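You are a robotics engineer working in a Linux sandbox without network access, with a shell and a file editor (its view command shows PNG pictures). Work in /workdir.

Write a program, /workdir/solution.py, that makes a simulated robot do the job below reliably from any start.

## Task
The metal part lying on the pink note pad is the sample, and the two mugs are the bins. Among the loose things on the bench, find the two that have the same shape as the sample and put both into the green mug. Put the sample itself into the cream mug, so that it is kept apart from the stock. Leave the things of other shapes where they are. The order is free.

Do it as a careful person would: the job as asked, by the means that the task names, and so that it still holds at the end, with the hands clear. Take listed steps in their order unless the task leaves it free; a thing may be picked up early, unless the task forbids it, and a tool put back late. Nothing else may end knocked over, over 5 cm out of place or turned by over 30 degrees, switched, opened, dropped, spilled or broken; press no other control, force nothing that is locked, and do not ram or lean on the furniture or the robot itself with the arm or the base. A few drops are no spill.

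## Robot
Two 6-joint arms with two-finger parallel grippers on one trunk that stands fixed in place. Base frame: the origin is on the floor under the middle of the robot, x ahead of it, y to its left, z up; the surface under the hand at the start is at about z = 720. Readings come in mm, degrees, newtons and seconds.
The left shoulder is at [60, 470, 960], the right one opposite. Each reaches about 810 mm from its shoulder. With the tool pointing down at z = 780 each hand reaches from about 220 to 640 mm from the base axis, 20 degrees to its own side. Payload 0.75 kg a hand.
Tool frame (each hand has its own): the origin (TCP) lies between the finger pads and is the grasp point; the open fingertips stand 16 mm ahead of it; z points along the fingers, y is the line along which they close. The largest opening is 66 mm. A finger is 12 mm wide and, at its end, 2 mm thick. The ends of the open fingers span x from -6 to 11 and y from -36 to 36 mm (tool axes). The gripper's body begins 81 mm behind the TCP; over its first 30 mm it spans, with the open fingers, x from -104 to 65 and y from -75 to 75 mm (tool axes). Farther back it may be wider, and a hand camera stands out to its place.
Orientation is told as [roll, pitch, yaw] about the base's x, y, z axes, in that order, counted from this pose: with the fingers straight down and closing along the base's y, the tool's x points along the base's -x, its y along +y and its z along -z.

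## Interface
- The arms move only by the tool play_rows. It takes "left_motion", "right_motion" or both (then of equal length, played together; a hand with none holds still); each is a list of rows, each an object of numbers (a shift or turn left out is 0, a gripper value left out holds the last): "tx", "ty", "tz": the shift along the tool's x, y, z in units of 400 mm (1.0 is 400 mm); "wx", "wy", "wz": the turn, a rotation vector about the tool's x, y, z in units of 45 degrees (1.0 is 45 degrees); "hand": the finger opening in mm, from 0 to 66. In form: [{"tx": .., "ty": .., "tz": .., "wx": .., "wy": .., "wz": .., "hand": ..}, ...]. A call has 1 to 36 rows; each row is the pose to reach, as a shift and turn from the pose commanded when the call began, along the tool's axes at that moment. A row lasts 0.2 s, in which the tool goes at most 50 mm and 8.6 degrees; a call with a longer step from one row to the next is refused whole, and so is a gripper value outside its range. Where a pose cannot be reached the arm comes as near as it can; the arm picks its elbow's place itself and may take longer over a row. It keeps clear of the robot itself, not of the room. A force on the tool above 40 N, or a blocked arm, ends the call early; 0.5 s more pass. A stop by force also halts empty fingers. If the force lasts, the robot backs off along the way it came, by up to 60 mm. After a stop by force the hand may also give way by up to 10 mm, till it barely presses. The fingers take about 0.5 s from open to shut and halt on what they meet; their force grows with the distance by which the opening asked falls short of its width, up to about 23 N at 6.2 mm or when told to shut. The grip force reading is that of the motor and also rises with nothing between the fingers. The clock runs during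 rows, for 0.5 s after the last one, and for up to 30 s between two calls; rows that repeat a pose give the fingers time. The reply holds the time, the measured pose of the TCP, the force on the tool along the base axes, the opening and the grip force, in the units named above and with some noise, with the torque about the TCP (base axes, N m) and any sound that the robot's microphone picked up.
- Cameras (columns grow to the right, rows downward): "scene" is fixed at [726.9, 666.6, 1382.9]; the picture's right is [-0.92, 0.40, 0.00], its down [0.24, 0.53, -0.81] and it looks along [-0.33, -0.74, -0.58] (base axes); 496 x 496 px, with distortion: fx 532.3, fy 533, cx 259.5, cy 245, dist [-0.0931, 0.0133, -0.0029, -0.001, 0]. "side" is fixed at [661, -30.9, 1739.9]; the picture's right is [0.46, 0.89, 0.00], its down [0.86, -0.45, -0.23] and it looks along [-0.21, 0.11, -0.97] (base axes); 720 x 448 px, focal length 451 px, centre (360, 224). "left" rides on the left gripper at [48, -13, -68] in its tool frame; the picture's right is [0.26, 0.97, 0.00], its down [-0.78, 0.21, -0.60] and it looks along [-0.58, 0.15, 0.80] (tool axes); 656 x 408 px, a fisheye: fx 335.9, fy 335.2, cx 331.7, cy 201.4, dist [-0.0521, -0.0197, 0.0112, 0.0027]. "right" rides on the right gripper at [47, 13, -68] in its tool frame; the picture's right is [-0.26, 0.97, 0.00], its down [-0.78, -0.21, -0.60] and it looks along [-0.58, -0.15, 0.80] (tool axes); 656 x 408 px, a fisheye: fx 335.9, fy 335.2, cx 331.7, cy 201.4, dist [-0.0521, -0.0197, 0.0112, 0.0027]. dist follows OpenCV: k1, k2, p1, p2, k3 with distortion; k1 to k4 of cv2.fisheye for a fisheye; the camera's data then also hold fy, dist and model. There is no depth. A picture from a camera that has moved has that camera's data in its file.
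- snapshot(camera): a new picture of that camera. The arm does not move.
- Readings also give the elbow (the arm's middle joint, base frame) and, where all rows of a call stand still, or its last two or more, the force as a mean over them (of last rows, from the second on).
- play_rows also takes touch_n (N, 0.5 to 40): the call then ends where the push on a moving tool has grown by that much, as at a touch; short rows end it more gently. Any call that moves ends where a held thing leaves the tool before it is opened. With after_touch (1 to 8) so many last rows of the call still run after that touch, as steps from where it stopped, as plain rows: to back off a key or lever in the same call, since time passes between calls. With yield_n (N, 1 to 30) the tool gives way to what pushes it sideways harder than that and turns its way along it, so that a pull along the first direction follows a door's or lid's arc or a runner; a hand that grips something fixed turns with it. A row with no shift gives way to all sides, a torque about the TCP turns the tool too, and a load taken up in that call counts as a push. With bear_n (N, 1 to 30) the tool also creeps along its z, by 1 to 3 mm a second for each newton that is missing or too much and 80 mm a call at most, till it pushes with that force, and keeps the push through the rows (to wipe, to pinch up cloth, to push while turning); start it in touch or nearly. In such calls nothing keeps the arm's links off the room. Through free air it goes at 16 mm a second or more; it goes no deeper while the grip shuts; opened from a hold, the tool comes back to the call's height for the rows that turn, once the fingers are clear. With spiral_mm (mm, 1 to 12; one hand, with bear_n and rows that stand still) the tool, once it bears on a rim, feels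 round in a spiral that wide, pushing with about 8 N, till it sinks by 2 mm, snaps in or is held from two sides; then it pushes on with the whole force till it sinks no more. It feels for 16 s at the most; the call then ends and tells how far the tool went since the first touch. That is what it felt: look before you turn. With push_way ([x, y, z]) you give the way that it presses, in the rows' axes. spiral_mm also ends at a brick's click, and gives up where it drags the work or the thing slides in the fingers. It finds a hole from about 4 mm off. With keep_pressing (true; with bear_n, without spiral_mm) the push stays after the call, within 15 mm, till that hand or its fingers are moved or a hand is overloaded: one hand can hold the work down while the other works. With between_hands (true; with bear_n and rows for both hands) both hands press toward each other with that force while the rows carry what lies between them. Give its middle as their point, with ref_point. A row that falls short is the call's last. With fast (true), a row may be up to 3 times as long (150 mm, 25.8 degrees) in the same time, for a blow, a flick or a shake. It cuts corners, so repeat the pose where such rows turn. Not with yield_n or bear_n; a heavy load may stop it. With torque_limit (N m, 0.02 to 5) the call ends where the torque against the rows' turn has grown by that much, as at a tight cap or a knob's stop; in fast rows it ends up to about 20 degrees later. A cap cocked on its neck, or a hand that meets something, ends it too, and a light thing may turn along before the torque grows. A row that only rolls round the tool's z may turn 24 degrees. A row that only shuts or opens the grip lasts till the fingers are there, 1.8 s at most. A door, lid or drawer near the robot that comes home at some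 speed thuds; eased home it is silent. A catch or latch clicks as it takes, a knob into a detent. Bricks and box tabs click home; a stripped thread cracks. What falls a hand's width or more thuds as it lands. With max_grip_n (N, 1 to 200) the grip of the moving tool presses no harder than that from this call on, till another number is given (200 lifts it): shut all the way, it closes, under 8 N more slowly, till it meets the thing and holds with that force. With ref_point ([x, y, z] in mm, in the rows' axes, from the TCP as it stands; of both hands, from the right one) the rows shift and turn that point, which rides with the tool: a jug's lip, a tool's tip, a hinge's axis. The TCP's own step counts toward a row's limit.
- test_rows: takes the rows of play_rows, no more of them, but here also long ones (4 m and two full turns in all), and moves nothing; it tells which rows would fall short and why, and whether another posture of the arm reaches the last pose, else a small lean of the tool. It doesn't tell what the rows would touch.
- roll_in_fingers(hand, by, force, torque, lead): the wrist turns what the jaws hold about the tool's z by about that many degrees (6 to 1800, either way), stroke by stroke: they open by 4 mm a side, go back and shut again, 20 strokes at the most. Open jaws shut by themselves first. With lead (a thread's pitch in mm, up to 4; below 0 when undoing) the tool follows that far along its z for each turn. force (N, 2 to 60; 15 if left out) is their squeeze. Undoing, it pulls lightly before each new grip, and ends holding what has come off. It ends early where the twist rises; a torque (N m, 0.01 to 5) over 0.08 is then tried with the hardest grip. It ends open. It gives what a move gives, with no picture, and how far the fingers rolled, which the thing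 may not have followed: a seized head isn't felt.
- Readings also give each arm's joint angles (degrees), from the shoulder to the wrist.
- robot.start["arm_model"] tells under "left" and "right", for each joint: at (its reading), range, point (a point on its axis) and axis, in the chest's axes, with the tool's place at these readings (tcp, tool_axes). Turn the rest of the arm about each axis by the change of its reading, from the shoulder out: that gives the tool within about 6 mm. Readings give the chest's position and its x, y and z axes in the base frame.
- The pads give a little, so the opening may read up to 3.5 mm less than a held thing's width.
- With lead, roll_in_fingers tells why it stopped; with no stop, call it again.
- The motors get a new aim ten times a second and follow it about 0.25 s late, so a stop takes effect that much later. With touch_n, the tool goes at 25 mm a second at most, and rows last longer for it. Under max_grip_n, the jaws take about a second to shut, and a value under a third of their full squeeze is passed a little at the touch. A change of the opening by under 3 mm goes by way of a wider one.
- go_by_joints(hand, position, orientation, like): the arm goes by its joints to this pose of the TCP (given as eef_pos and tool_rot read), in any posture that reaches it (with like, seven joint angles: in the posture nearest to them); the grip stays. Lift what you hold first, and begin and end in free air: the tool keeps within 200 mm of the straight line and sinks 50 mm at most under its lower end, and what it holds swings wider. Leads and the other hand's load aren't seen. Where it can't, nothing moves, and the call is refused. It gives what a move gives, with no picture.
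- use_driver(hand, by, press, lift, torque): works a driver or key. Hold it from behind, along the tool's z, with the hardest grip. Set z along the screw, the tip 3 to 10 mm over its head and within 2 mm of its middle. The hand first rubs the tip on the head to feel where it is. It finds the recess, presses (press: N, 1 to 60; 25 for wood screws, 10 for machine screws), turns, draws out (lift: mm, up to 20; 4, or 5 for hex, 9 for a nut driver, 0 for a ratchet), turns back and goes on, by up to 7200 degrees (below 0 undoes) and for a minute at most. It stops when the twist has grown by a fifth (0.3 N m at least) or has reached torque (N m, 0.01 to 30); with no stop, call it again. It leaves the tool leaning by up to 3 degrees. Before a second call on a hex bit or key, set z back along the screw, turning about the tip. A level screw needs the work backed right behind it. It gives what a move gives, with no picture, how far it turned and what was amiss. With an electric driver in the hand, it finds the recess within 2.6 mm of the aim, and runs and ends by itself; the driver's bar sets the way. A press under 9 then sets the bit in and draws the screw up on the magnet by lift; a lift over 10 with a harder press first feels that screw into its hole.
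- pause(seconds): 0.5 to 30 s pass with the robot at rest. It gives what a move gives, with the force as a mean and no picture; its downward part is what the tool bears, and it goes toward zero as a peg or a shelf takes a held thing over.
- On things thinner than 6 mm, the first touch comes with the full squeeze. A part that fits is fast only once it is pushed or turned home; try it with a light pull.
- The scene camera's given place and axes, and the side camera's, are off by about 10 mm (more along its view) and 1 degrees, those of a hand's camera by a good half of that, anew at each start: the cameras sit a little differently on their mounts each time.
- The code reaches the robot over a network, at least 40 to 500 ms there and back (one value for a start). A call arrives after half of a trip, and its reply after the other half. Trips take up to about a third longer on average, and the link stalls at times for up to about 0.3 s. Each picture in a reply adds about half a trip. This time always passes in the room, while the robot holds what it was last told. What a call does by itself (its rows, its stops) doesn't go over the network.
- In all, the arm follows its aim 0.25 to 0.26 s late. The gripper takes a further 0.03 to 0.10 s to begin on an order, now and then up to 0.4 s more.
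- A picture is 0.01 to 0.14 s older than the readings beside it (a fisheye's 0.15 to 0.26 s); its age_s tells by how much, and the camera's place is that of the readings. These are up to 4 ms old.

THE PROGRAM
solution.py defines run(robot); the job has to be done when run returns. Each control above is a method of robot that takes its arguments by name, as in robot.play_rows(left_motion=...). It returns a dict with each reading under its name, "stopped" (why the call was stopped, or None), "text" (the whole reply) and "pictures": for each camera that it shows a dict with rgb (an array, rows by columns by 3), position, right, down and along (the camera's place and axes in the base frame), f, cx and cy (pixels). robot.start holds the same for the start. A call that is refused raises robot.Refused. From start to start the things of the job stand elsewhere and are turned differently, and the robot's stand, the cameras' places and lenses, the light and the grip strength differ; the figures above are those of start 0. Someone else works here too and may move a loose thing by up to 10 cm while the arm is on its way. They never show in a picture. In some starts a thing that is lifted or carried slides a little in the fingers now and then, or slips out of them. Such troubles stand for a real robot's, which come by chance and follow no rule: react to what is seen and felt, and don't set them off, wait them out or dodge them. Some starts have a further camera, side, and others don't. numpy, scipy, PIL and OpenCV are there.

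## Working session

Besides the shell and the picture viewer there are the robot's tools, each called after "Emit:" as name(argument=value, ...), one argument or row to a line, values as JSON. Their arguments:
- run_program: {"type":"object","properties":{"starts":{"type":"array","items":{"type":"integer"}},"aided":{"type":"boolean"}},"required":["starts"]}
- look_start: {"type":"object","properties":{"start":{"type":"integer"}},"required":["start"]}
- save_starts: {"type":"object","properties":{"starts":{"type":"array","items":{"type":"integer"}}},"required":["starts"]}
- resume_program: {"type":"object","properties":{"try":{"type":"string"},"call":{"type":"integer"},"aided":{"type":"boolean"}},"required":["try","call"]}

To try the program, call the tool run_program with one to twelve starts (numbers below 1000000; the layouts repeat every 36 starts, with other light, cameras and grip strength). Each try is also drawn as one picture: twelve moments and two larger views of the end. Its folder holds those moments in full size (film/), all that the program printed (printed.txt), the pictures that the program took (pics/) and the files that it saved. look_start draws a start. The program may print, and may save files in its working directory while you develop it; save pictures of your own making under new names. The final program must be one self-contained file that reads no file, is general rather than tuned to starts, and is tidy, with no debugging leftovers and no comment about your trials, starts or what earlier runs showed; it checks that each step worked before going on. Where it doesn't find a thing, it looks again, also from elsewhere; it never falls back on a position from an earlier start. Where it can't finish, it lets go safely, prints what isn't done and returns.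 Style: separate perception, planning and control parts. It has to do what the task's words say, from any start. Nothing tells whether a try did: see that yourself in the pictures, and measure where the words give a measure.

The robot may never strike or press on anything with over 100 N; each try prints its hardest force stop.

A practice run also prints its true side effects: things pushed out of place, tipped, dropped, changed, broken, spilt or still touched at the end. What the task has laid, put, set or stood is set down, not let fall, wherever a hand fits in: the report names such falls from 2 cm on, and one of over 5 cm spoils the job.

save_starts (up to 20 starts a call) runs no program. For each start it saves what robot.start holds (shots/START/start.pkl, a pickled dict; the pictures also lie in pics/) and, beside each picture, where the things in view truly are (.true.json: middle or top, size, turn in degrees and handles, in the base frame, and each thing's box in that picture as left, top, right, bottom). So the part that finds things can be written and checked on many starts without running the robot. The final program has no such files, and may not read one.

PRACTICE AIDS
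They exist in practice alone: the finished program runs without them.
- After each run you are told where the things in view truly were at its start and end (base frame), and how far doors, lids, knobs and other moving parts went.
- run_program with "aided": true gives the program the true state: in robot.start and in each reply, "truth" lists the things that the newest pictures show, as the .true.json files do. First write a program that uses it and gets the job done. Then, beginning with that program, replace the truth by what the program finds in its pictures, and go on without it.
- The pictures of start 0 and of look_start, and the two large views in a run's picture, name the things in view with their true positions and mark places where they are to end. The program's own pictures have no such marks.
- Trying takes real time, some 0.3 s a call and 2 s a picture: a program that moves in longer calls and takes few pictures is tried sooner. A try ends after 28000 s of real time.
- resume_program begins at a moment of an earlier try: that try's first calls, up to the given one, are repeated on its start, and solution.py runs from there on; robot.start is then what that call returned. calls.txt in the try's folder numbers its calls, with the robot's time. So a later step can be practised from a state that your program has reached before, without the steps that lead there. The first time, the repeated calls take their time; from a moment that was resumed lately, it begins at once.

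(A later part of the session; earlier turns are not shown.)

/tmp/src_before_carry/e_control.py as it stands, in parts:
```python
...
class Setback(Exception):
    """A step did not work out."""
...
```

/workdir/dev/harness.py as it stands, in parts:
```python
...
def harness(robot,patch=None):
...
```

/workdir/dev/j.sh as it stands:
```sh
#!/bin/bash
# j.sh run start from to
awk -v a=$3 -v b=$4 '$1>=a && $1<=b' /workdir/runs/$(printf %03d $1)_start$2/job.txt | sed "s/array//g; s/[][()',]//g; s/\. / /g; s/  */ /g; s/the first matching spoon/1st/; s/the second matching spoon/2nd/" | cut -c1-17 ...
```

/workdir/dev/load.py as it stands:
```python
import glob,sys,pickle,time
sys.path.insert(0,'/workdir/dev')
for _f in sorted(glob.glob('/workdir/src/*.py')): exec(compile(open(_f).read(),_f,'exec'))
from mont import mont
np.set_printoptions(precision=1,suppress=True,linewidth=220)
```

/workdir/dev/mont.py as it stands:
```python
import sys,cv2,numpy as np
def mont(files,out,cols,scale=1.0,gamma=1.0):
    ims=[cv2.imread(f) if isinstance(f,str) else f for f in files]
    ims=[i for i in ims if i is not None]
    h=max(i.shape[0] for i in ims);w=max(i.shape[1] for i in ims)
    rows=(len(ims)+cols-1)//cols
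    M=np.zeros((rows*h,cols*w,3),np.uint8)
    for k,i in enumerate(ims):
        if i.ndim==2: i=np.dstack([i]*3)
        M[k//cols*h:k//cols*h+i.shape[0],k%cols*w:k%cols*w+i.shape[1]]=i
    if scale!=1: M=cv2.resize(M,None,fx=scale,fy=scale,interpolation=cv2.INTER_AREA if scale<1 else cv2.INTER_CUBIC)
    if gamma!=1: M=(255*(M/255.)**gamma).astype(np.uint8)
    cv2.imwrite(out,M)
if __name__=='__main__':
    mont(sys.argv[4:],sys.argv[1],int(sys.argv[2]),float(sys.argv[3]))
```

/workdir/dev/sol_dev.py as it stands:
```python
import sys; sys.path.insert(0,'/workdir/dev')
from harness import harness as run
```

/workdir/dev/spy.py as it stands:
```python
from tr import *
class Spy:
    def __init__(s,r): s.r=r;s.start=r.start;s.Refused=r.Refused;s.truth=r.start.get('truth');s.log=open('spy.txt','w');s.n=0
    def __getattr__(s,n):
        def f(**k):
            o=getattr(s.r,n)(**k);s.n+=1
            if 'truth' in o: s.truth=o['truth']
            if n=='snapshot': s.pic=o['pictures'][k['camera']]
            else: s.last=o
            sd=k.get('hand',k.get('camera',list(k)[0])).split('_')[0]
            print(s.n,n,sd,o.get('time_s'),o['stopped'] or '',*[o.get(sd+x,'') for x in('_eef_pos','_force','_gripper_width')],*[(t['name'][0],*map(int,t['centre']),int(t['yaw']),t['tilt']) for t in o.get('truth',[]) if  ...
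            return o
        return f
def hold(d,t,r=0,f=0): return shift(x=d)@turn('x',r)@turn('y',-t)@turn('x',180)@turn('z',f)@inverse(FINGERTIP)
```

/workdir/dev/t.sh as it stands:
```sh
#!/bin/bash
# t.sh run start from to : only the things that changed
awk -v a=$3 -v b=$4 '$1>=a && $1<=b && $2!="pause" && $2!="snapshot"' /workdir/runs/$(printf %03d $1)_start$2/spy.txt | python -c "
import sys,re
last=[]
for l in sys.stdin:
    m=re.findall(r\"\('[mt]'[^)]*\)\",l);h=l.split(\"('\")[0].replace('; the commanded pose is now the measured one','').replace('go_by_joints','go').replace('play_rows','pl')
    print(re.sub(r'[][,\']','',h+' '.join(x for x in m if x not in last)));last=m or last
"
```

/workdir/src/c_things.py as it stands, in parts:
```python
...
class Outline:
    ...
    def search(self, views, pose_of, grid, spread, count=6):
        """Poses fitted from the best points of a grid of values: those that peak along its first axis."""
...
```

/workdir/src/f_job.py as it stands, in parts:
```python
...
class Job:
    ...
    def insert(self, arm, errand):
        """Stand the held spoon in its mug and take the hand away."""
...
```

Emit:
run_program(
  starts=[149,152,158,159,160,161,162,163],
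  aided=true,
)

```text
start 149: the program ran to its end; ended at 310 s after 205 calls; force stops 0; side effects: none; picture: runs/028_start149/film.png
truly, at the start (base frame, mm): teaspoon middle [459.0, 212.0, 727.0], turned -6.0 degrees; mug middle [485.0, 106.0, 767.0], turned 89.0 degrees; teaspoon middle [357.0, -36.0, 727.0], turned 179.0 degrees; teaspoon middle [445.0, -220.0, 736.0], turned -90.0 degrees; mug middle [608.0, -192.0, 767.0], turned -79.0 degrees; usb stick middle [295.0, -170.0, 724.0], turned -90.0 degrees; pencil middle [310.0, 100.0, 724.0], turned -5.0 degrees; sticky notes middle [445.0, -220.0, 725.0], turned -90.0 degrees; room key middle [365.0, 20.0, 721.0], turned -90.0 degrees; marker pen middle [350.0, 290.0, 729.0], turned -10.0 degrees
truly, at the end (base frame, mm): teaspoon middle [493.0, 67.0, 791.0], turned 116.0 degrees; mug middle [485.0, 106.0, 767.0], turned 89.0 degrees; teaspoon middle [497.0, 98.0, 786.0], turned 172.0 degrees; teaspoon middle [618.0, -155.0, 791.0], turned -131.0 degrees; mug middle [608.0, -192.0, 767.0], turned -79.0 degrees; marker pen middle [350.0, 290.0, 729.0], turned -10.0 degrees; sticky notes middle [452.0, -220.0, 725.0], turned -92.0 degrees
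truly, parts that move: left bench drawer slides from 0 (shut) to 360 (open) mm: 0 at the start, 0 to 0 on the way, 0 at the end; right bench drawer slides from 0 (shut) to 360 (open) mm: 0 at the start, 0 to 0 on the way, 0 at the end; right lamp switch turns from -7 (shut) to 7 (open) degrees: 7 at the start, 7 to 7 on the way, 7 at the end

start 152: the program ran to its end; ended at 351 s after 207 calls; force stops 0; side effects: none; picture: runs/028_start152/film.png
truly, at the start (base frame, mm): teaspoon middle [338.0, 248.0, 727.0], turned -146.0 degrees; mug middle [463.0, 233.0, 767.0], turned -89.0 degrees; teaspoon middle [319.0, -38.0, 727.0], turned -164.0 degrees; teaspoon middle [395.0, -170.0, 736.0], turned -90.0 degrees; mug middle [566.0, -96.0, 767.0], turned -3.0 degrees; pencil middle [260.0, 150.0, 724.0], turned -5.0 degrees; room key middle [315.0, 70.0, 721.0], turned -90.0 degrees; usb stick middle [245.0, -120.0, 724.0], turned -90.0 degrees; marker pen middle [300.0, 340.0, 729.0], turned -10.0 degrees; sticky notes middle [395.0, -170.0, 725.0], turned -90.0 degrees; front left coiled white cable wide plug middle [606.0, 239.0, 735.0], turned 36.0 degrees; coiled ivory cable small plug middle [618.0, 154.0, 732.0], turned -163.0 degrees
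truly, at the end (base frame, mm): teaspoon middle [484.0, 244.0, 791.0], turned 163.0 degrees; mug middle [463.0, 233.0, 767.0], turned -89.0 degrees; teaspoon middle [481.0, 253.0, 789.0], turned 173.0 degrees; teaspoon middle [560.0, -77.0, 791.0], turned -140.0 degrees; mug middle [566.0, -96.0, 767.0], turned -3.0 degrees; marker pen middle [300.0, 340.0, 729.0], turned -10.0 degrees
truly, parts that move: right lamp switch turns from -7 (shut) to 7 (open) degrees: 7 at the start, 7 to 7 on the way, 7 at the end; left lamp switch turns from -7 (shut) to 7 (open) degrees: -7 at the start, -7 to -7 on the way, -7 at the end

start 158: the program ran to its end; ended at 327 s after 212 calls; force stops 0; side effects: none; picture: runs/028_start158/film.png
truly, at the start (base frame, mm): teaspoon middle [333.0, 209.0, 727.0], turned -96.0 degrees; mug middle [629.0, 220.0, 767.0], turned 172.0 degrees; teaspoon middle [471.0, -36.0, 727.0], turned -14.0 degrees; teaspoon middle [545.0, -220.0, 736.0], turned -90.0 degrees; mug middle [624.0, 22.0, 767.0], turned -18.0 degrees; pencil middle [410.0, 100.0, 724.0], turned -5.0 degrees; marker pen middle [450.0, 290.0, 729.0], turned -10.0 degrees; usb stick middle [395.0, -170.0, 724.0], turned -90.0 degrees; room key middle [465.0, 20.0, 721.0], turned -90.0 degrees; sticky notes middle [545.0, -220.0, 725.0], turned -90.0 degrees
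truly, at the end (base frame, mm): teaspoon middle [667.0, 219.0, 790.0], turned 166.0 degrees; mug middle [629.0, 220.0, 767.0], turned 172.0 degrees; teaspoon middle [660.0, 198.0, 792.0], turned 123.0 degrees; teaspoon middle [618.0, 49.0, 792.0], turned -133.0 degrees; mug middle [624.0, 22.0, 767.0], turned -18.0 degrees; marker pen middle [450.0, 290.0, 729.0], turned -10.0 degrees
truly, parts that move: left bench drawer slides from 0 (shut) to 360 (open) mm: 0 at the start, 0 to 0 on the way, 0 at the end; right bench drawer slides from 0 (shut) to 360 (open) mm: 0 at the start, 0 to 0 on the way, 0 at the end

start 159: the program ran to its end; ended at 283 s after 202 calls; force stops 0; side effects: none; picture: runs/028_start159/film.png
truly, at the start (base frame, mm): teaspoon middle [470.0, 193.0, 727.0], turned -170.0 degrees; mug middle [508.0, 57.0, 767.0], turned 135.0 degrees; teaspoon middle [356.0, -96.0, 727.0], turned -166.0 degrees; teaspoon middle [445.0, -220.0, 736.0], turned -90.0 degrees; mug middle [661.0, -106.0, 767.0], turned 70.0 degrees; pencil middle [310.0, 100.0, 724.0], turned -5.0 degrees; room key middle [365.0, 20.0, 721.0], turned -90.0 degrees; marker pen middle [350.0, 290.0, 729.0], turned -10.0 degrees; usb stick middle [295.0, -170.0, 724.0], turned -90.0 degrees; sticky notes middle [445.0, -220.0, 725.0], turned -90.0 degrees; front left coiled white cable wide plug middle [656.0, 189.0, 735.0], turned 36.0 degrees; coiled ivory cable small plug middle [668.0, 104.0, 732.0], turned -163.0 degrees
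truly, at the end (base frame, mm): teaspoon middle [540.0, 40.0, 790.0], turned -176.0 degrees; mug middle [508.0, 57.0, 767.0], turned 135.0 degrees; teaspoon middle [543.0, 48.0, 791.0], turned -173.0 degrees; teaspoon middle [673.0, -108.0, 792.0], turned -158.0 degrees; mug middle [661.0, -106.0, 767.0], turned 70.0 degrees; marker pen middle [350.0, 290.0, 729.0], turned -10.0 degrees; sticky notes middle [450.0, -218.0, 725.0], turned -91.0 degrees
truly, parts that move: left bench drawer slides from 0 (shut) to 360 (open) mm: 0 at the start, 0 to 0 on the way, 0 at the end; right bench drawer slides from 0 (shut) to 360 (open) mm: 0 at the start, 0 to 0 on the way, 0 at the end; right lamp switch turns from -7 (shut) to 7 (open) degrees: 7 at the start, 7 to 7 on the way, 7 at the end; left lamp switch turns from -7 (shut) to 7 (open) degrees: -7 at the start, -7 to -7 on the way, -7 at the end

start 160: the program ran to its end; ended at 371 s after 258 calls; force stops 0; side effects: none; picture: runs/028_start160/film.png
truly, at the start (base frame, mm): teaspoon middle [490.0, 203.0, 727.0], turned -94.0 degrees; mug middle [533.0, 23.0, 767.0], turned -73.0 degrees; teaspoon middle [280.0, -17.0, 727.0], turned -112.0 degrees; teaspoon middle [445.0, -220.0, 736.0], turned -90.0 degrees; mug middle [611.0, -141.0, 767.0], turned -137.0 degrees; pencil middle [310.0, 100.0, 724.0], turned -5.0 degrees; room key middle [365.0, 20.0, 721.0], turned -90.0 degrees; marker pen middle [350.0, 290.0, 729.0], turned -10.0 degrees; usb stick middle [295.0, -170.0, 724.0], turned -90.0 degrees; sticky notes middle [445.0, -220.0, 725.0], turned -90.0 degrees; front left coiled white cable wide plug middle [656.0, 189.0, 735.0], turned 36.0 degrees; coiled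 ivory cable small plug middle [668.0, 104.0, 732.0], turned -163.0 degrees; front left coiled white cable middle [676.0, 188.0, 727.0]; coiled ivory cable middle [687.0, 126.0, 727.0]; front left coiled white cable small plug middle [680.0, 211.0, 734.0], turned 56.0 degrees
truly, at the end (base frame, mm): teaspoon middle [547.0, 40.0, 789.0], turned -177.0 degrees; mug middle [533.0, 23.0, 767.0], turned -73.0 degrees; teaspoon middle [550.0, 33.0, 791.0], turned 158.0 degrees; teaspoon middle [638.0, -111.0, 792.0], turned -133.0 degrees; mug middle [611.0, -141.0, 767.0], turned -137.0 degrees; marker pen middle [350.0, 290.0, 729.0], turned -10.0 degrees
truly, parts that move: left bench drawer slides from 0 (shut) to 360 (open) mm: 0 at the start, 0 to 0 on the way, 0 at the end; right bench drawer slides from 0 (shut) to 360 (open) mm: 0 at the start, 0 to 0 on the way, 0 at the end; right lamp switch turns from -7 (shut) to 7 (open) degrees: 7 at the start, 7 to 7 on the way, 7 at the end
169 the left arm stopped: stopped in row 6 (left hand): the held thing left the tool
195 the left fingers stand 1.5 mm apart, which is no spoon's handle.

start 161: the program ran to its end; ended at 320 s after 228 calls; force stops 0; side effects: none; picture: runs/028_start161/film.png
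truly, at the start (base frame, mm): teaspoon middle [323.0, 164.0, 727.0], turned 164.0 degrees; mug middle [489.0, 137.0, 767.0], turned -86.0 degrees; teaspoon middle [316.0, -97.0, 727.0], turned -75.0 degrees; teaspoon middle [395.0, -220.0, 736.0], turned -90.0 degrees; mug middle [592.0, -85.0, 767.0], turned 158.0 degrees; pencil middle [260.0, 100.0, 724.0], turned -5.0 degrees; room key middle [315.0, 20.0, 721.0], turned -90.0 degrees; marker pen middle [300.0, 290.0, 729.0], turned -10.0 degrees; usb stick middle [245.0, -170.0, 724.0], turned -90.0 degrees; sticky notes middle [395.0, -220.0, 725.0], turned -90.0 degrees; front left coiled white cable wide plug middle [606.0, 189.0, 735.0], turned 36.0 degrees; coiled ivory cable small plug middle [618.0, 104.0, 732.0], turned -163.0 degrees; front left coiled white cable middle [626.0, 188.0, 727.0]; front left coiled white cable small plug middle [630.0, 211.0, 734.0], turned 56.0 degrees; coiled ivory cable middle [637.0, 126.0, 727.0]; coiled ivory cable wide plug middle [658.0, 121.0, 735.0], turned -150.0 degrees
truly, at the end (base frame, mm): teaspoon middle [511.0, 155.0, 792.0], turned -169.0 degrees; mug middle [489.0, 137.0, 767.0], turned -86.0 degrees; teaspoon middle [496.0, 133.0, 791.0], turned 140.0 degrees; teaspoon middle [617.0, -72.0, 791.0], turned -115.0 degrees; mug middle [592.0, -85.0, 767.0], turned 158.0 degrees; marker pen middle [300.0, 290.0, 729.0], turned -10.0 degrees; sticky notes middle [396.0, -219.0, 725.0], turned -90.0 degrees
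truly, parts that move: right lamp switch turns from -7 (shut) to 7 (open) degrees: 7 at the start, 7 to 7 on the way, 7 at the end; left lamp switch turns from -7 (shut) to 7 (open) degrees: -7 at the start, -7 to -7 on the way, -7 at the end; fan speed dial turns from 0 (shut) to 240 (open) degrees: 0 at the start, 0 to 0 on the way, 0 at the end
176 the left fingers stand 0.0 mm apart, which is no spoon's handle.
177 While recovering: the left arm stopped: stopped in row 2 (left hand): the held thing left the tool

start 162: the program ran to its end; ended at 368 s after 273 calls; force stops 0; side effects: none; picture: runs/028_start162/film.png
truly, at the start (base frame, mm): teaspoon middle [235.0, 186.0, 727.0], turned 47.0 degrees; mug middle [453.0, 224.0, 767.0], turned -71.0 degrees; teaspoon middle [232.0, -46.0, 727.0], turned -52.0 degrees; teaspoon middle [395.0, -220.0, 736.0], turned -90.0 degrees; mug middle [502.0, -80.0, 767.0], turned 71.0 degrees; usb stick middle [245.0, -170.0, 724.0], turned -90.0 degrees; sticky notes middle [395.0, -220.0, 725.0], turned -90.0 degrees; room key middle [315.0, 20.0, 721.0], turned -90.0 degrees; pencil middle [260.0, 100.0, 724.0], turned -5.0 degrees; marker pen middle [300.0, 290.0, 729.0], turned -10.0 degrees
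truly, at the end (base frame, mm): teaspoon middle [446.0, 225.0, 788.0], turned 103.0 degrees; mug middle [453.0, 224.0, 767.0], turned -71.0 degrees; teaspoon middle [456.0, 220.0, 791.0], turned 125.0 degrees; teaspoon middle [505.0, -76.0, 791.0], turned -119.0 degrees; mug middle [502.0, -80.0, 767.0], turned 71.0 degrees; marker pen middle [300.0, 290.0, 729.0], turned -10.0 degrees; sticky notes middle [401.0, -219.0, 725.0], turned -91.0 degrees
truly, parts that move: right lamp switch turns from -7 (shut) to 7 (open) degrees: 7 at the start, 7 to 7 on the way, 7 at the end
122 the right arm stopped: stopped in row 6 (right hand): the held thing left the tool
137 the first matching spoon is no longer under the hand.

start 163: the program ran to its end; ended at 498 s after 293 calls; force stops 0; side effects: none; picture: runs/028_start163/film.png
truly, at the start (base frame, mm): teaspoon middle [226.0, 240.0, 727.0], turned 10.0 degrees; mug middle [475.0, 244.0, 767.0], turned -125.0 degrees; teaspoon middle [367.0, -8.0, 727.0], turned 81.0 degrees; teaspoon middle [395.0, -170.0, 736.0], turned -90.0 degrees; mug middle [535.0, -25.0, 767.0], turned 66.0 degrees; usb stick middle [245.0, -120.0, 724.0], turned -90.0 degrees; pencil middle [260.0, 150.0, 724.0], turned -5.0 degrees; room key middle [315.0, 70.0, 721.0], turned -90.0 degrees; sticky notes middle [395.0, -170.0, 725.0], turned -90.0 degrees; marker pen middle [300.0, 340.0, 729.0], turned -10.0 degrees
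truly, at the end (base frame, mm): teaspoon middle [502.0, 256.0, 788.0], turned 156.0 degrees; mug middle [475.0, 244.0, 767.0], turned -125.0 degrees; teaspoon middle [504.0, 246.0, 791.0], turned 113.0 degrees; teaspoon middle [536.0, -21.0, 791.0], turned -114.0 degrees; mug middle [535.0, -25.0, 767.0], turned 66.0 degrees; marker pen middle [300.0, 340.0, 729.0], turned -10.0 degrees; right white pillow middle [630.0, -606.0, 794.0]
truly, parts that move: right lamp switch turns from -7 (shut) to 7 (open) degrees: 7 at the start, 7 to 7 on the way, 7 at the end; left lamp switch turns from -7 (shut) to 7 (open) degrees: -7 at the start, -7 to -7 on the way, -7 at the end
123 the right fingers stand 0.0 mm apart, which is no spoon's handle.
124 While recovering: the right arm stopped: stopped in row 1 (right hand): the held thing left the tool
```

```bash
cd /workdir; cat > solution.py <<'E'
import sys; sys.path.insert(0,'/workdir/dev')
from harness import harness
import load
def patch(robot,say):
    st=dict(a=0,b=0,c=0)
    g=load.Job.has_entered
    def f(s,*a):
        st['a']+=1
        if st['a']==1: raise load.Setback('forced in mouth')
        return g(s,*a)
    load.Job.has_entered=f
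    l=load.Arm.lower
    def f2(s,*a):
        r=l(s,*a);st['c']+=1
        if st['c']==3: raise load.Setback('forced deep')
        return r
    load.Arm.lower=f2
    h=load.find_mugs
    def k(v,*a):
        if a:
            st['b']+=1
            if st['b']<=3: return {}
        return h(v,*a)
    load.find_mugs=k
def run(robot): harness(robot,patch)
E
```

```text
(no output)
```

Emit:
run_program(
  starts=[164,165,166],
  aided=true,
)

```text
start 164: the program ran to its end; ended at 828 s after 508 calls; force stops 0; side effects: none; picture: runs/029_start164/film.png
truly, at the start (base frame, mm): teaspoon middle [367.0, 190.0, 727.0], turned 156.0 degrees; mug middle [548.0, 81.0, 767.0], turned -127.0 degrees; teaspoon middle [268.0, -29.0, 727.0], turned 71.0 degrees; teaspoon middle [445.0, -220.0, 736.0], turned -90.0 degrees; mug middle [607.0, -137.0, 767.0], turned -122.0 degrees; usb stick middle [295.0, -170.0, 724.0], turned -90.0 degrees; pencil middle [310.0, 100.0, 724.0], turned -5.0 degrees; sticky notes middle [445.0, -220.0, 725.0], turned -90.0 degrees; marker pen middle [350.0, 290.0, 729.0], turned -10.0 degrees; room key middle [365.0, 20.0, 721.0], turned -90.0 degrees
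truly, at the end (base frame, mm): teaspoon middle [578.0, 90.0, 789.0], turned 149.0 degrees; mug middle [548.0, 81.0, 767.0], turned -127.0 degrees; teaspoon middle [567.0, 74.0, 791.0], turned 116.0 degrees; teaspoon middle [621.0, -102.0, 791.0], turned -109.0 degrees; mug middle [607.0, -137.0, 767.0], turned -122.0 degrees; marker pen middle [350.0, 290.0, 729.0], turned -10.0 degrees
truly, parts that move: left bench drawer slides from 0 (shut) to 360 (open) mm: 0 at the start, 0 to 0 on the way, 0 at the end; right bench drawer slides from 0 (shut) to 360 (open) mm: 0 at the start, 0 to 0 on the way, 0 at the end; right lamp switch turns from -7 (shut) to 7 (open) degrees: 7 at the start, 7 to 7 on the way, 7 at the end
89 forced in mouth.
118 the right fingers stand 0.0 mm apart, which is no spoon's handle.
119 While recovering: the right arm stopped: stopped in row 1 (right hand): the held thing left the tool
140 the right arm stopped: stopped in row 6 (right hand): the held thing left the tool
174 the cream mug cannot be reached with this hold.
213 the right fingers stand 1.5 mm apart, which is no spoon's handle.
292 the cream mug is not to be seen.
448 forced deep.

start 165: the program ran to its end; ended at 555 s after 412 calls; force stops 0; side effects: none; picture: runs/029_start165/film.png
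truly, at the start (base frame, mm): teaspoon middle [232.0, 235.0, 727.0], turned 19.0 degrees; mug middle [466.0, 227.0, 767.0], turned 112.0 degrees; teaspoon middle [368.0, -6.0, 727.0], turned -86.0 degrees; teaspoon middle [395.0, -170.0, 736.0], turned -90.0 degrees; mug middle [473.0, -3.0, 767.0], turned 78.0 degrees; sticky notes middle [395.0, -170.0, 725.0], turned -90.0 degrees; usb stick middle [245.0, -120.0, 724.0], turned -90.0 degrees; room key middle [315.0, 70.0, 721.0], turned -90.0 degrees; pencil middle [260.0, 150.0, 724.0], turned -5.0 degrees; marker pen middle [300.0, 340.0, 729.0], turned -10.0 degrees; front left coiled white cable wide plug middle [606.0, 239.0, 735.0], turned 36.0 degrees; coiled ivory cable small plug middle [618.0, 154.0, 732.0], turned -163.0 degrees; front left coiled white cable small plug middle [630.0, 261.0, 734.0], turned 56.0 degrees; front left coiled white cable middle [626.0, 238.0, 727.0]; coiled ivory cable middle [637.0, 176.0, 727.0]; coiled ivory cable wide plug middle [658.0, 171.0, 735.0], turned -150.0 degrees
truly, at the end (base frame, mm): teaspoon middle [482.0, 213.0, 784.0], turned 179.0 degrees; mug middle [466.0, 227.0, 767.0], turned 112.0 degrees; teaspoon middle [496.0, 206.0, 792.0], turned 164.0 degrees; teaspoon middle [477.0, -2.0, 790.0], turned -116.0 degrees; mug middle [473.0, -3.0, 767.0], turned 78.0 degrees; marker pen middle [300.0, 340.0, 729.0], turned -10.0 degrees; right white pillow middle [630.0, -606.0, 794.0]
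truly, parts that move: right lamp switch turns from -7 (shut) to 7 (open) degrees: 7 at the start, 7 to 7 on the way, 7 at the end; left lamp switch turns from -7 (shut) to 7 (open) degrees: -7 at the start, -7 to -7 on the way, -7 at the end
88 forced in mouth.
167 the cream mug is not to be seen.
349 forced deep.

start 166: the program ran to its end; ended at 614 s after 443 calls; force stops 0; side effects: none; picture: runs/029_start166/film.png
truly, at the start (base frame, mm): teaspoon middle [235.0, 167.0, 727.0], turned 8.0 degrees; mug middle [485.0, 137.0, 767.0], turned 30.0 degrees; teaspoon middle [255.0, -59.0, 727.0], turned -1.0 degrees; teaspoon middle [395.0, -220.0, 736.0], turned -90.0 degrees; mug middle [589.0, -107.0, 767.0], turned 35.0 degrees; sticky notes middle [395.0, -220.0, 725.0], turned -90.0 degrees; usb stick middle [245.0, -170.0, 724.0], turned -90.0 degrees; pencil middle [260.0, 100.0, 724.0], turned -5.0 degrees; room key middle [315.0, 20.0, 721.0], turned -90.0 degrees; marker pen middle [300.0, 290.0, 729.0], turned -10.0 degrees; front left coiled white cable wide plug middle [606.0, 189.0, 735.0], turned 36.0 degrees; coiled ivory cable small plug middle [618.0, 104.0, 732.0], turned -163.0 degrees; front left coiled white cable middle [626.0, 188.0, 727.0]; front left coiled white cable small plug middle [630.0, 211.0, 734.0], turned 56.0 degrees; coiled ivory cable middle [637.0, 126.0, 727.0]; coiled ivory cable wide plug middle [658.0, 121.0, 735.0], turned -150.0 degrees
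truly, at the end (base frame, mm): teaspoon middle [488.0, 130.0, 790.0], turned -175.0 degrees; mug middle [485.0, 137.0, 767.0], turned 30.0 degrees; teaspoon middle [492.0, 125.0, 792.0], turned 170.0 degrees; teaspoon middle [582.0, -97.0, 791.0], turned -107.0 degrees; mug middle [589.0, -107.0, 767.0], turned 35.0 degrees; marker pen middle [300.0, 290.0, 729.0], turned -10.0 degrees; sticky notes middle [392.0, -219.0, 725.0], turned -89.0 degrees
truly, parts that move: right lamp switch turns from -7 (shut) to 7 (open) degrees: 7 at the start, 7 to 7 on the way, 7 at the end; left lamp switch turns from -7 (shut) to 7 (open) degrees: -7 at the start, -7 to -7 on the way, -7 at the end
86 forced in mouth.
166 the cream mug is not to be seen.
377 forced deep.
```

```bash
cd /workdir/dev; cp sol_dev.py ../solution.py; ./j.sh 29 164 60 290 | grep -v "^[0-9]* \(land\|release\)" | cut -c1-150 | head -60
```

```text
 65 find_spoons 18-19 279 -42 726 y-118 p-30.33 445 -226 736 y-90 p-00.31
 70 spoon_below 20-20 444 -221 736 y-91 p-0 48 7 2 0 2.
 74 land 1.3 -0.9 2.6 731.4 3.9 4.7 4.2
 80 bring_over 2.7 bend 1 tip -2 -6 6 pitch 62
 84 mug_has_moved 21-21 cream False -0 2 0 0.76
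 87 measure_hold 21-22 d47 z2.7 t20 r2 d46 z2.0 t20 r1 0.36 47 51 18 38 -6 -3 -20 8
 88 bring_over 1.5 bend 1 tip -3 -5 6 pitch 62
 89 PRINT Setback: forced in mouth.
 99 land 1.1 0.9 -0.3 731.2 4.6 4.9 3.1
102 plan the sample 3.4 r d47 z0.0 t10 r-0 
108 find_spoons 23-24 447 -216 734 y-91 p20.42
108 plan the sample 3.4 r d47 z0.0 t10 r-0 
112 spoon_below 25-25 445 -213 735 y-92 p3 50 4 17 -1 11.
118 PRINT Setback: the right fingers stand 0.0 mm apart which is no spoons handle.
119 PRINT While recovering: the right arm stopped: stopped in row 1 right hand: the held thing left the tool; the commanded pose is now the measured o
123 plan the sample 4.3 r d40 z0.0 t15 r-0 
129 find_spoons 26-27 442 -204 733 y-95 p30.30
129 plan the sample 4.3 r d40 z0.0 t15 r-0 
134 spoon_below 28-28 443 -203 733 y-95 p2 54 0 19 -1 -4.
140 PRINT Setback: the right arm stopped: stopped in row 6 right hand: the held thing left the tool; the commanded pose is now the measured one.
144 plan the sample 4.5 r d47 z0.0 t15 r-0 F
150 find_spoons 29-30 448 -195 728 y-94 p20.39
150 plan the sample 4.5 r d47 z0.0 t15 r-0 F
155 spoon_below 31-31 445 -200 729 y-95 p2 57 21 18 0 0.
165 bring_over 3.3 bend 1 tip -4 -10 6 pitch 63
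169 mug_has_moved 32-32 cream False 2 1 0 0.85
172 measure_hold 32-33 d41 z2.6 t12 r7 F d98 z29.1 t-2 r163 F 0.27 38 36 2 21 25 1 -1 11
174 PRINT Setback: the cream mug cannot be reached with this hold.
183 plan the sample 5.7 r d40 z0.0 t5 r-0 
189 find_spoons 34-35 267 -32 725 y72 p10.53 437 -115 727 y-78 p00.33
189 plan the sample 5.7 r d40 z0.0 t5 r-0 
194 spoon_below 36-36 438 -114 727 y-78 p-0 54 0 40 1 4.
203 bring_over 4.2 bend 1 tip -7 -8 12 pitch 70
206 mug_has_moved 37-37 cream False 2 1 0 0.78
209 measure_hold 37-38 d41 z1.5 t5 r-17 d40 z-2.3 t7 r-12 0.64 85 66 32 51 74 -3 -38 8
210 bring_over 3.0 bend 1 tip -5 -9 12 pitch 68
213 PRINT Setback: the right fingers stand 1.5 mm apart which is no spoons handle.
223 plan the sample 6.1 r d40 z0.0 t5 r-0 F
229 find_spoons 40-41 453 -109 727 y-53 p-00.48
229 plan the sample 5.9 r d40 z0.0 t10 r-0 F
234 spoon_below 42-42 453 -109 727 y-54 p0 71 48 55 0 5.
245 bring_over 3.4 bend 1 tip -4 -10 6 pitch 65
249 mug_has_moved 43-43 cream False -2 4 0 0.79
252 measure_hold 43-44 d40 z2.3 t10 r5 F d43 z0.9 t13 r11 F 0.38 56 46 11 41 14 -1 -21 6
253 bring_over 2.0 bend 1 tip -2 -6 12 pitch 69
256 measure_hold 45-45 d43 z0.9 t13 r11 F d37 z3.4 t10 r-4 F 0.37 48 51 26 35 29 29 0 8
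256 mug_has_moved 45-45 cream False 2 0 0 0.72
```

```bash
cd /workdir/dev; ./j.sh 29 164 108 165 | grep "land"; ./t.sh 29 164 95 165 | cut -c1-170 | head -60
```

```text
116 land 0 -0 2.9 730.4 12.2 9.4 3.4
138 land 2.2 0.3 2.6 728.1 3.5 4.0 2.4
159 land 1.1 4.4 1.1 722.6 2.8 1.2 4.5
95 go right 155.9  467.8 -196.4 805.8 -21.4 -14.7 1.7 6.1 (t 367 190 727 156 0) (m 548 81 767 -127 0) (t 268 -29 727 71 0) (t 450 -213 793 -140 3) (m 607 -137 767 -122 0)
96 go right 157.4  443.1 -187.7 799.2 17.3 14.3 -6.0 5.9 (t 447 -211 787 -91 4)
97 pl right 159.5  441.5 -188.4 753.9 -4.3 -3.2 4.8 5.9 (t 445 -212 742 -90 4)
98 pl right 161.8  443.8 -187.7 744.6 -14.9 -11.7 10.5 5.9 (t 447 -211 735 -91 4)
99 pl right 162.8  444.3 -187.6 744.7 4.6 4.9 3.1 5.9 (t 448 -211 735 -91 4)
100 pl right 164.8  445.1 -187.8 745.6 -11.8 -10.5 2.2 22.0 (t 445 -210 735 -90 3)
101 pl right 166.4  442.8 -179.6 789.6 -2.5 -2.9 -8.3 22.0 
102 pl right 168.2  444.0 -178.0 793.3 10.1 8.5 -6.1 65.9 
103 go right 169.9  378.5 -170.3 849.3 8.6 15.5 -5.8 65.9 
106 go right 173.6  402.6 -253.3 865.0 10.4 9.9 -3.5 65.9 
109 pl right 177.6  401.8 -254.5 865.1 9.6 9.0 -4.5 33.8 
110 go right 179.3  443.8 -180.7 790.7 -14.6 -12.4 3.0 33.8 
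113 pl right 182.4  444.5 -180.0 789.9 -2.3 -1.4 2.7 21.9 
114 pl right 184.3  442.9 -182.5 754.0 3.7 4.2 4.6 21.9 
115 pl right 186.5  442.6 -183.1 746.2 -14.7 -11.6 13.8 21.9 (t 446 -210 735 -90 3)
116 pl right 187.6  443.1 -182.9 746.4 12.2 9.4 3.4 21.9 (t 447 -209 735 -90 3)
117 pl right 189.1  443.3 -182.3 746.9 -6.4 -6.0 0.0 6.3 (t 445 -209 735 -90 6)
118 pl right 191.2  442.5 -182.5 801.1 -3.0 -2.5 -9.4 0.0 (t 443 -198 733 -94 5)
119 pl right 192.2 stopped in row 1 (right hand): the held thing left the tool 442.0 -182.7 801.6 -9.6 -6.3 -1.2 0.0 
120 pl right 193.4  445.6 -179.8 817.6 0.1 0.8 -7.6 0.0 
121 pl right 195.5  446.9 -179.3 820.0 6.8 6.1 -5.0 22.0 
122 pl right 197.2  447.4 -173.0 876.5 -1.4 -2.5 -8.7 22.0 
123 pl right 198.9  448.1 -172.2 879.2 4.1 2.3 -6.9 65.7 
124 go right 201.0  483.7 -179.2 870.2 -19.0 -13.9 -0.8 65.7 
127 go right 204.8  502.2 -277.0 853.2 17.9 2.8 -4.1 65.7 
130 pl right 209.2  501.9 -277.0 853.9 6.6 1.3 -5.3 33.8 
131 go right 211.0  466.0 -213.1 811.8 -17.3 -9.5 1.9 33.8 
132 go right 212.8  441.3 -158.2 786.5 -16.4 -15.0 2.5 33.8 
135 pl right 215.8  441.4 -158.2 786.7 -16.7 -15.0 2.8 21.9 
136 pl right 217.6  442.4 -164.7 750.1 3.3 4.0 4.4 21.9 
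137 pl right 219.9  444.3 -164.4 742.9 -13.1 -11.4 12.7 21.5 (t 447 -196 733 -94 5)
138 pl right 221.1  444.8 -164.1 743.0 3.5 4.0 2.4 21.5 
139 pl right 222.7  445.3 -163.8 743.2 4.1 4.4 1.4 6.5 (t 446 -196 733 -94 7)
140 pl right 225.1 stopped in row 6 (right hand): the held thing left the tool 444.3 -164.3 798.9 -10.4 -8.5 0.5 0.0 (t 445 -192 733 -96 14)
141 pl right 226.4  446.6 -161.9 816.1 -2.4 -1.6 -9.2 0.0 
142 pl right 228.4  447.9 -162.0 818.5 -2.8 -2.8 -7.5 22.0 
143 pl right 230.1  449.3 -153.8 877.8 -1.3 -2.6 -8.5 22.0 
144 pl right 231.8  449.1 -153.3 881.2 -3.0 -4.5 -7.3 65.9 
145 go right 233.6  394.1 -128.5 850.0 -10.9 -18.6 1.8 65.9 
148 go right 237.7  398.7 -233.1 865.2 11.4 10.2 -3.3 65.9 
151 pl right 242.0  397.6 -233.9 865.2 11.1 10.5 -3.2 33.8 
152 go right 244.0  433.1 -191.7 830.5 -12.6 -12.4 1.2 33.8 
153 go right 246.1  445.8 -158.1 782.9 -16.6 -14.8 2.8 33.8 
156 pl right 249.1  446.3 -157.3 782.1 -16.5 -15.8 2.7 21.9 
157 pl right 250.9  442.9 -171.0 744.9 7.0 6.9 4.4 22.0 (t 445 -192 733 -96 13)
158 pl right 253.0  444.6 -166.2 737.9 -12.0 -6.3 11.6 22.2 (t 451 -131 736 -97 25)
159 pl right 254.0  444.8 -166.1 738.1 2.8 1.2 4.5 22.4 (t 451 -132 733 -97 29)
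160 pl right 256.3  445.2 -165.3 738.3 -13.4 -12.4 1.9 4.6 (t 445 -130 740 -85 92)
161 pl right 258.4  445.2 -165.6 792.5 2.4 0.7 -7.9 4.9 (t 445 -131 788 -84 92)
162 go right 260.4  514.7 -224.6 797.3 -22.6 -12.0 1.3 4.9 (t 535 -197 792 -124 92)
163 go right 262.4  513.9 -143.1 864.6 21.3 9.5 -4.9 4.9 (t 517 -116 878 -105 103)
164 go right 264.4  575.1 -178.4 956.8 17.9 5.8 -4.6 4.9 (t 566 -153 981 -97 80)
165 go right 266.0  622.5 -128.7 950.9 -17.7 -8.1 1.9 4.9 (t 614 -103 975 -97 80)
```

```bash
cd /workdir/dev; cat tr.py | head -40; cat mont.py; cat slips.py
```

```text
from load import *
def from_truth(T):
    mugs=[Mug(np.array(t['centre'][:2]+[815.])-19*turn('z',t['yaw'])[:3,0],t['yaw'],'') for t in T if t['name']=='mug']
    mugs.sort(key=lambda m:-m.rim[1])
    sp=[shift(*t['centre'][:2],730 if t['centre'][2]>732 else 720)@turn('z',t['yaw'])@shift(-70) for t in T if t['name']=='teaspoon' and t['centre'][2]<750]
    sp.sort(key=lambda p:(p[2,3],-p[1,3]))
    return mugs,sp
def free_truth(T,skip):
    T=[t for t in T if t.get('centre') and t['centre'][2]>700 and length(np.array(t['centre'][:2])-place(skip@shift(70))[:2])>5]
    def f(P):
        g=np.full(P.shape[:-1],100.)
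        for t in T:
            s=np.array(t.get('size') or [60,60,10])[:2]/2;o=((P-t['centre'])@turn('z',t.get('yaw') or 0)[:3,:3])[...,:2]
            g=np.minimum(g,length(np.maximum(abs(o)-s,0)))
        return g
    return f
def hd(h):
    z=h[:3,2];return 'd%.0f z%.1f t%.0f r%.0f %s'%(*place(h@FINGERTIP)[::2],np.degrees(np.arcsin(z[0])),np.degrees(np.arctan2(z[1],-z[2])),'F' if h[0,0]<0 else '')
def desc(t):
    if t.hold is None: return 'NONE'
    return 'DRAG '*t.dragged+'%.1f %s %s'%(t.cost,t.side[0],hd(t.hold))+('' if t.spot is None else ' via %d %d %d'%(*place(t.spot@shift(70))[:2],turn_vector(t.spot)[2]))
def load_run(r):
    d=pickle.load(open(f'/workdir/runs/{r}/data.pkl','rb'));M={s:ArmModel(d['start'],s) for s in SIDES}
    for s in SIDES: M[s].mount,M[s].errors=d['cal'][s]
    V=[View(l['pic'],M[l['side']],l['joints'],l['width']) for l in d['log']]
    return d,M,V,d['log']
def gam(rgb,g=.6): return (255*(np.clip(rgb,0,255)[...,::-1]/255)**g).astype(np.uint8).copy()

def draw(v,items,im=None):
    im=gam(v.rgb) if im is None else im
    for P,c in items:
        for u in v.project(P): cv2.circle(im,tuple((u*16).astype(int).tolist()),14,c,-1,cv2.LINE_AA,4)
    return im
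def cut(im,u,r=110,s=2):
    return cv2.resize(cv2.getRectSubPix(im,(2*r,2*r),tuple(map(float,np.round(u)))),None,fx=s,fy=s,interpolation=cv2.INTER_CUBIC)

class Run:
    def __init__(s,r):
        r=r if 'start' in r else '%03d_start%s'%(int(r.split('_')[0]),r.split('_')[1])
        s.dir=f'/workdir/runs/{r}/';s.d=pickle.load(open(s.dir+'data.pkl','rb'));s.M={k:ArmModel(s.d['start'],k) for k in SIDES};s.L=s.d['log'];s.calls=s.d['calls']
import sys,cv2,numpy as np
def mont(files,out,cols,scale=1.0,gamma=1.0):
    ims=[cv2.imread(f) if isinstance(f,str) else f for f in files]
    ims=[i for i in ims if i is not None]
    h=max(i.shape[0] for i in ims);w=max(i.shape[1] for i in ims)
    rows=(len(ims)+cols-1)//cols
    M=np.zeros((rows*h,cols*w,3),np.uint8)
    for k,i in enumerate(ims):
        if i.ndim==2: i=np.dstack([i]*3)
        M[k//cols*h:k//cols*h+i.shape[0],k%cols*w:k%cols*w+i.shape[1]]=i
    if scale!=1: M=cv2.resize(M,None,fx=scale,fy=scale,interpolation=cv2.INTER_AREA if scale<1 else cv2.INTER_CUBIC)
    if gamma!=1: M=(255*(M/255.)**gamma).astype(np.uint8)
    cv2.imwrite(out,M)
if __name__=='__main__':
    mont(sys.argv[4:],sys.argv[1],int(sys.argv[2]),float(sys.argv[3]))
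import glob,re,numpy as np,sys
def parse(l):
    p=l.split();m=re.search(r'\[([-\d.]+), ([-\d.]+), ([-\d.]+)\] \[[^\]]*\] ([\d.]+)',l)
    if not m: return None
    return dict(n=int(p[0]),c=p[1],s=p[2],t=float(p[3]),pos=np.array(list(map(float,m.groups()[:3]))),w=float(m[4]),sp=[list(map(int,x)) for x in re.findall(r"\('t', (-?\d+), (-?\d+), (-?\d+), (-?\d+), (-?\d+)\)",l)],left='left the tool' in l)
nr=0;ns=0
for f in sorted(glob.glob('../runs/*/spy.txt')):
    if int(f[8:11])<int(sys.argv[1]): continue
    L=[x for x in map(parse,open(f)) if x and x['c'] in('play_rows','go_by_joints')];nr+=1;any_=0
    for i,x in enumerate(L):
        if x['left']:
            M=[y for y in L[:i+1] if y['s']==x['s']];k=len(M)-1
            while k>0 and M[k]['w']<1: k-=1
            a,b=M[k],M[min(k+1,len(M)-1)];after=L[min(i+3,len(L)-1)]['sp'];any_=1
            old=[s for s in a['sp'] if s not in after];new=[s for s in after if s not in a['sp']]
            print(f[8:-8],x['n'],b['c'][:4],a['pos'].astype(int),b['pos'].astype(int),old,new)
    ns+=any_
print(nr,ns)
```

```bash
cd /workdir/dev; cat > picks.py <<'E'
import glob,re,sys,collections,numpy as np
from slips_lib import parse
rows=[]
for f in sorted(glob.glob('../runs/*/spy.txt')):
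    if int(f[8:11])<int(sys.argv[1]): continue
    try: J=open(f.replace('spy.txt','job.txt')).read().splitlines()
    except: continue
    L=[x for x in map(parse,open(f)) if x and x['c'] in('play_rows','go_by_joints')]
    plan=None;k=0
    for i,l in enumerate(J):
        p=l.split()
        if len(p)<2: continue
        if p[1]=='plan': plan=l
        if p[1]=='spoon_below' and 'None' not in l and 'DRAG' not in plan:
            m=re.search(r'\((-?\d+) (-?\d+) (-?\d+) y(-?\d+) p(-?\d+)( OVER)?',l)
            if i+1>=len(J) or J[i+1].split()[1]!='land': continue
            n=int(J[i+1].split()[0]);tip=float(re.search(r'\]\), ([\d.]+)',J[i+1])[1])
            d=int(re.search(r' d(\d+)',plan)[1]);t=int(re.search(r' t(-?\d+)',plan)[1]);r=int(re.search(r' r(-?\d+)',plan)[1])
            S=[x for x in L if x['n']>n];side=S[0]['s'];S=[x for x in S if x['s']==side]
            res='ok'
            for j,x in enumerate(S):
                if x['w']>11: break
                if x['w']<1: res='slip%d'%min(j,2);break
                if x['w']<2.8: res='flip';break
            rows.append((f[8:-8],n,d,t,r,int(m[3]),int(m[5]),bool(m[6]),tip,S[0]['w'],res,' F' in plan))
def tab(key):
    T=collections.defaultdict(collections.Counter)
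    for r in rows: T[key(r)][r[10]]+=1
    for k in sorted(T): print('  ',k,dict(T[k]))
print(len(rows));tab(lambda r:(r[2],r[7]));print('pitch');tab(lambda r:(min(max(r[6],-3),3),r[5]>730));print('F');tab(lambda r:r[11]);print('tilt');tab(lambda r:r[3]//10*10)
for r in rows:
    if r[10] in('slip0','slip1'): print(r)
E
sed -n 1,5p slips.py > slips_lib.py; python picks.py 12
```

```text
424
   (40, False) {'ok': 17, 'slip1': 4, 'slip2': 2, 'flip': 3}
   (40, True) {'ok': 3}
   (47, False) {'ok': 308, 'slip1': 27, 'slip2': 14, 'flip': 6, 'slip0': 2}
   (47, True) {'ok': 5, 'flip': 2}
   (55, False) {'ok': 24, 'slip2': 1, 'slip1': 1}
   (65, False) {'ok': 2}
   (76, False) {'ok': 3}
pitch
   (-3, False) {'ok': 4}
   (-3, True) {'ok': 1}
   (-2, False) {'ok': 6, 'flip': 1}
   (-2, True) {'ok': 1}
   (-1, False) {'ok': 26, 'slip1': 4, 'slip2': 1, 'flip': 2}
   (-1, True) {'slip2': 1, 'ok': 1}
   (0, False) {'ok': 124, 'slip1': 11, 'slip2': 9, 'slip0': 1, 'flip': 5}
   (0, True) {'ok': 14, 'slip2': 1, 'slip1': 1}
   (1, False) {'ok': 85, 'slip1': 7, 'slip2': 4, 'slip0': 1, 'flip': 1}
   (1, True) {'ok': 39, 'slip1': 2, 'slip2': 1}
   (2, False) {'ok': 14}
   (2, True) {'slip1': 6, 'ok': 35}
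   (3, False) {'ok': 5, 'flip': 2}
   (3, True) {'ok': 7, 'slip1': 1}
F
   False {'ok': 296, 'slip1': 24, 'slip2': 10, 'flip': 8, 'slip0': 1}
   True {'slip1': 8, 'slip2': 7, 'ok': 66, 'slip0': 1, 'flip': 3}
tilt
   -30 {'ok': 16, 'slip2': 1, 'slip1': 1}
   -20 {'ok': 12}
   -10 {'slip2': 4, 'ok': 23, 'flip': 1, 'slip1': 1}
   0 {'ok': 90, 'slip1': 9, 'slip0': 1, 'flip': 5, 'slip2': 2}
   10 {'ok': 184, 'slip1': 17, 'slip2': 9, 'flip': 4}
   20 {'ok': 37, 'slip2': 1, 'slip1': 4, 'slip0': 1, 'flip': 1}
('014_start19', 73, 47, 10, 0, 737, 1, False, 731.1, 6.3, 'slip1', False)
('014_start19', 93, 47, 15, 0, 728, -1, False, 732.4, 6.7, 'slip1', True)
('014_start19', 160, 47, 5, 0, 728, 0, False, 720.9, 5.9, 'slip1', False)
('014_start19', 180, 47, 5, 0, 728, 1, False, 721.5, 6.7, 'slip1', True)
('014_start19', 329, 47, 10, 0, 727, 0, False, 720.8, 6.3, 'slip1', False)
('014_start24', 73, 47, 10, 0, 731, 2, False, 728.3, 6.4, 'slip1', False)
('014_start27', 215, 47, 5, 0, 728, 0, False, 719.6, 6.2, 'slip1', True)
('014_start3', 180, 47, 15, 0, 725, 1, False, 720.4, 6.4, 'slip1', True)
('015_start11', 98, 47, 10, 0, 734, 2, False, 728.1, 6.5, 'slip1', False)
('015_start11', 168, 40, -5, 0, 724, 1, False, 716.5, 6.8, 'slip1', False)
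('015_start17', 99, 47, 10, 0, 737, 0, False, 731.7, 6.1, 'slip1', False)
('016_start20', 231, 47, 20, 0, 726, 0, False, 720.6, 6.2, 'slip1', False)
('016_start28', 119, 47, 25, -6, 727, 1, False, 721.7, 0.0, 'slip0', False)
('017_start28', 167, 47, 5, 0, 727, 0, False, 719.0, 0.0, 'slip0', True)
('017_start31', 156, 47, 10, 0, 724, 0, False, 719.8, 6.2, 'slip1', True)
('022_start125', 121, 47, 25, 0, 726, 1, False, 721.5, 6.0, 'slip1', False)
('024_start131', 73, 47, 15, 0, 734, 2, False, 730.7, 6.3, 'slip1', False)
('024_start134', 161, 47, 5, 6, 730, 0, False, 722.5, 6.1, 'slip1', False)
('024_start134', 182, 40, 5, 0, 729, 1, False, 721.5, 6.7, 'slip1', True)
('024_start134', 203, 40, 0, 0, 728, -1, False, 721.0, 6.4, 'slip1', False)
('025_start133', 73, 47, 20, 0, 735, 2, False, 730.0, 6.4, 'slip1', False)
('025_start137', 119, 47, 10, 0, 726, 1, False, 719.8, 6.1, 'slip1', False)
('025_start139', 74, 47, 5, 0, 736, 2, False, 727.9, 6.6, 'slip1', False)
('025_start141', 275, 47, 10, 0, 726, 1, False, 719.2, 5.9, 'slip1', False)
('027_start147', 139, 47, 10, 0, 724, -1, False, 719.4, 5.9, 'slip1', True)
('027_start147', 216, 47, 15, 0, 725, 0, False, 720.0, 6.5, 'slip1', True)
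('027_start150', 73, 47, 5, 0, 732, 1, False, 729.6, 6.4, 'slip1', False)
('027_start153', 242, 47, 10, 0, 728, 0, False, 720.0, 6.1, 'slip1', False)
('028_start160', 167, 47, 10, 0, 726, 0, False, 720.6, 6.3, 'slip1', False)
('028_start161', 174, 47, 20, 0, 727, 0, False, 720.8, 6.2, 'slip1', False)
('028_start162', 120, 55, -25, -6, 726, 0, False, 722.8, 5.4, 'slip1', False)
('028_start163', 121, 47, 5, 0, 727, -1, False, 719.7, 5.8, 'slip1', False)
('029_start164', 116, 47, 10, 0, 735, 3, False, 730.4, 6.3, 'slip1', False)
('029_start164', 138, 40, 15, 0, 733, 2, False, 728.1, 6.5, 'slip1', False)
```

```bash
cd /workdir/dev; cat t_carry5.py; python slips.py 26 | cut -c1-170
```

```text
from t_carry3 import *
g=load.dijkstra;IT=[];NN=[]
def dj(c,**k): IT[-1]+=1;NN.append(len(c));return g(c,**k)
load.dijkstra=dj
def p(*a): IT.append(0);return plain(*a)
evaluate(p,1);print(sorted(IT)[::-1][:20],np.median(IT),np.mean(NN),max(NN))
027_start147 141 play [313 131 739] [310 129 793] [[330, 115, 727, -22, 13]] [[338, 134, 728, -28, 176]]
027_start147 219 play [340 -95 737] [339 -96 791] [[315, -87, 727, 168, 1]] [[341, -93, 727, 166, 5]]
027_start150 75 play [ 546 -189  746] [ 546 -190  799] [[548, -219, 736, -89, 3]] [[542, -231, 732, -93, 19]]
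027_start150 106 go_b [ 533 -276  945] [ 532 -275  941] [[531, -268, 920, -33, 96]] [[483, -221, 725, -31, 150]]
027_start150 158 go_b [ 457 -197  790] [ 477 -193  790] [[479, -227, 781, -52, 8]] [[466, -222, 727, -50, 18]]
027_start152 79 go_b [ 414 -154  805] [432 -79 853] [[393, -169, 795, -130, 5]] [[460, -81, 727, 141, 13]]
027_start152 617 go_b [421   6 846] [380   3 836] [[445, -6, 827, -1, 58]] [[402, -79, 727, 11, 0]]
027_start153 245 play [376 273 734] [376 275 789] [[399, 266, 727, -22, 0]] [[394, 269, 727, -21, 0]]
027_start155 131 go_b [375 -27 795] [342 -58 795] [[343, -31, 783, -169, 3]] [[344, -44, 727, -145, 18]]
027_start155 199 go_b [288 218 792] [288 218 792] [[297, 221, 747, -13, 22]] [[292, 223, 727, -13, 0]]
028_start160 169 play [491 230 736] [490 229 790] [[490, 203, 727, -94, 0]] [[491, 207, 727, -95, 13]]
028_start161 177 play [310 -71 735] [309 -72 789] [[316, -96, 727, -75, 0]] [[309, -66, 727, -74, 0]]
028_start162 122 play [227 -36 737] [227 -36 792] [[233, -45, 727, -53, 2]] [[232, -39, 727, -55, 13]]
028_start163 124 play [365 -28 735] [365 -28 788] [[368, -8, 727, 81, 0]] [[362, -16, 727, 79, 13]]
029_start164 119 play [ 443 -182  746] [ 442 -182  801] [[445, -209, 735, -90, 6]] [[443, -198, 733, -94, 5]]
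029_start164 140 play [ 445 -163  743] [ 444 -164  798] [[446, -196, 733, -94, 7]] [[445, -192, 733, -96, 14]]
33 10
```

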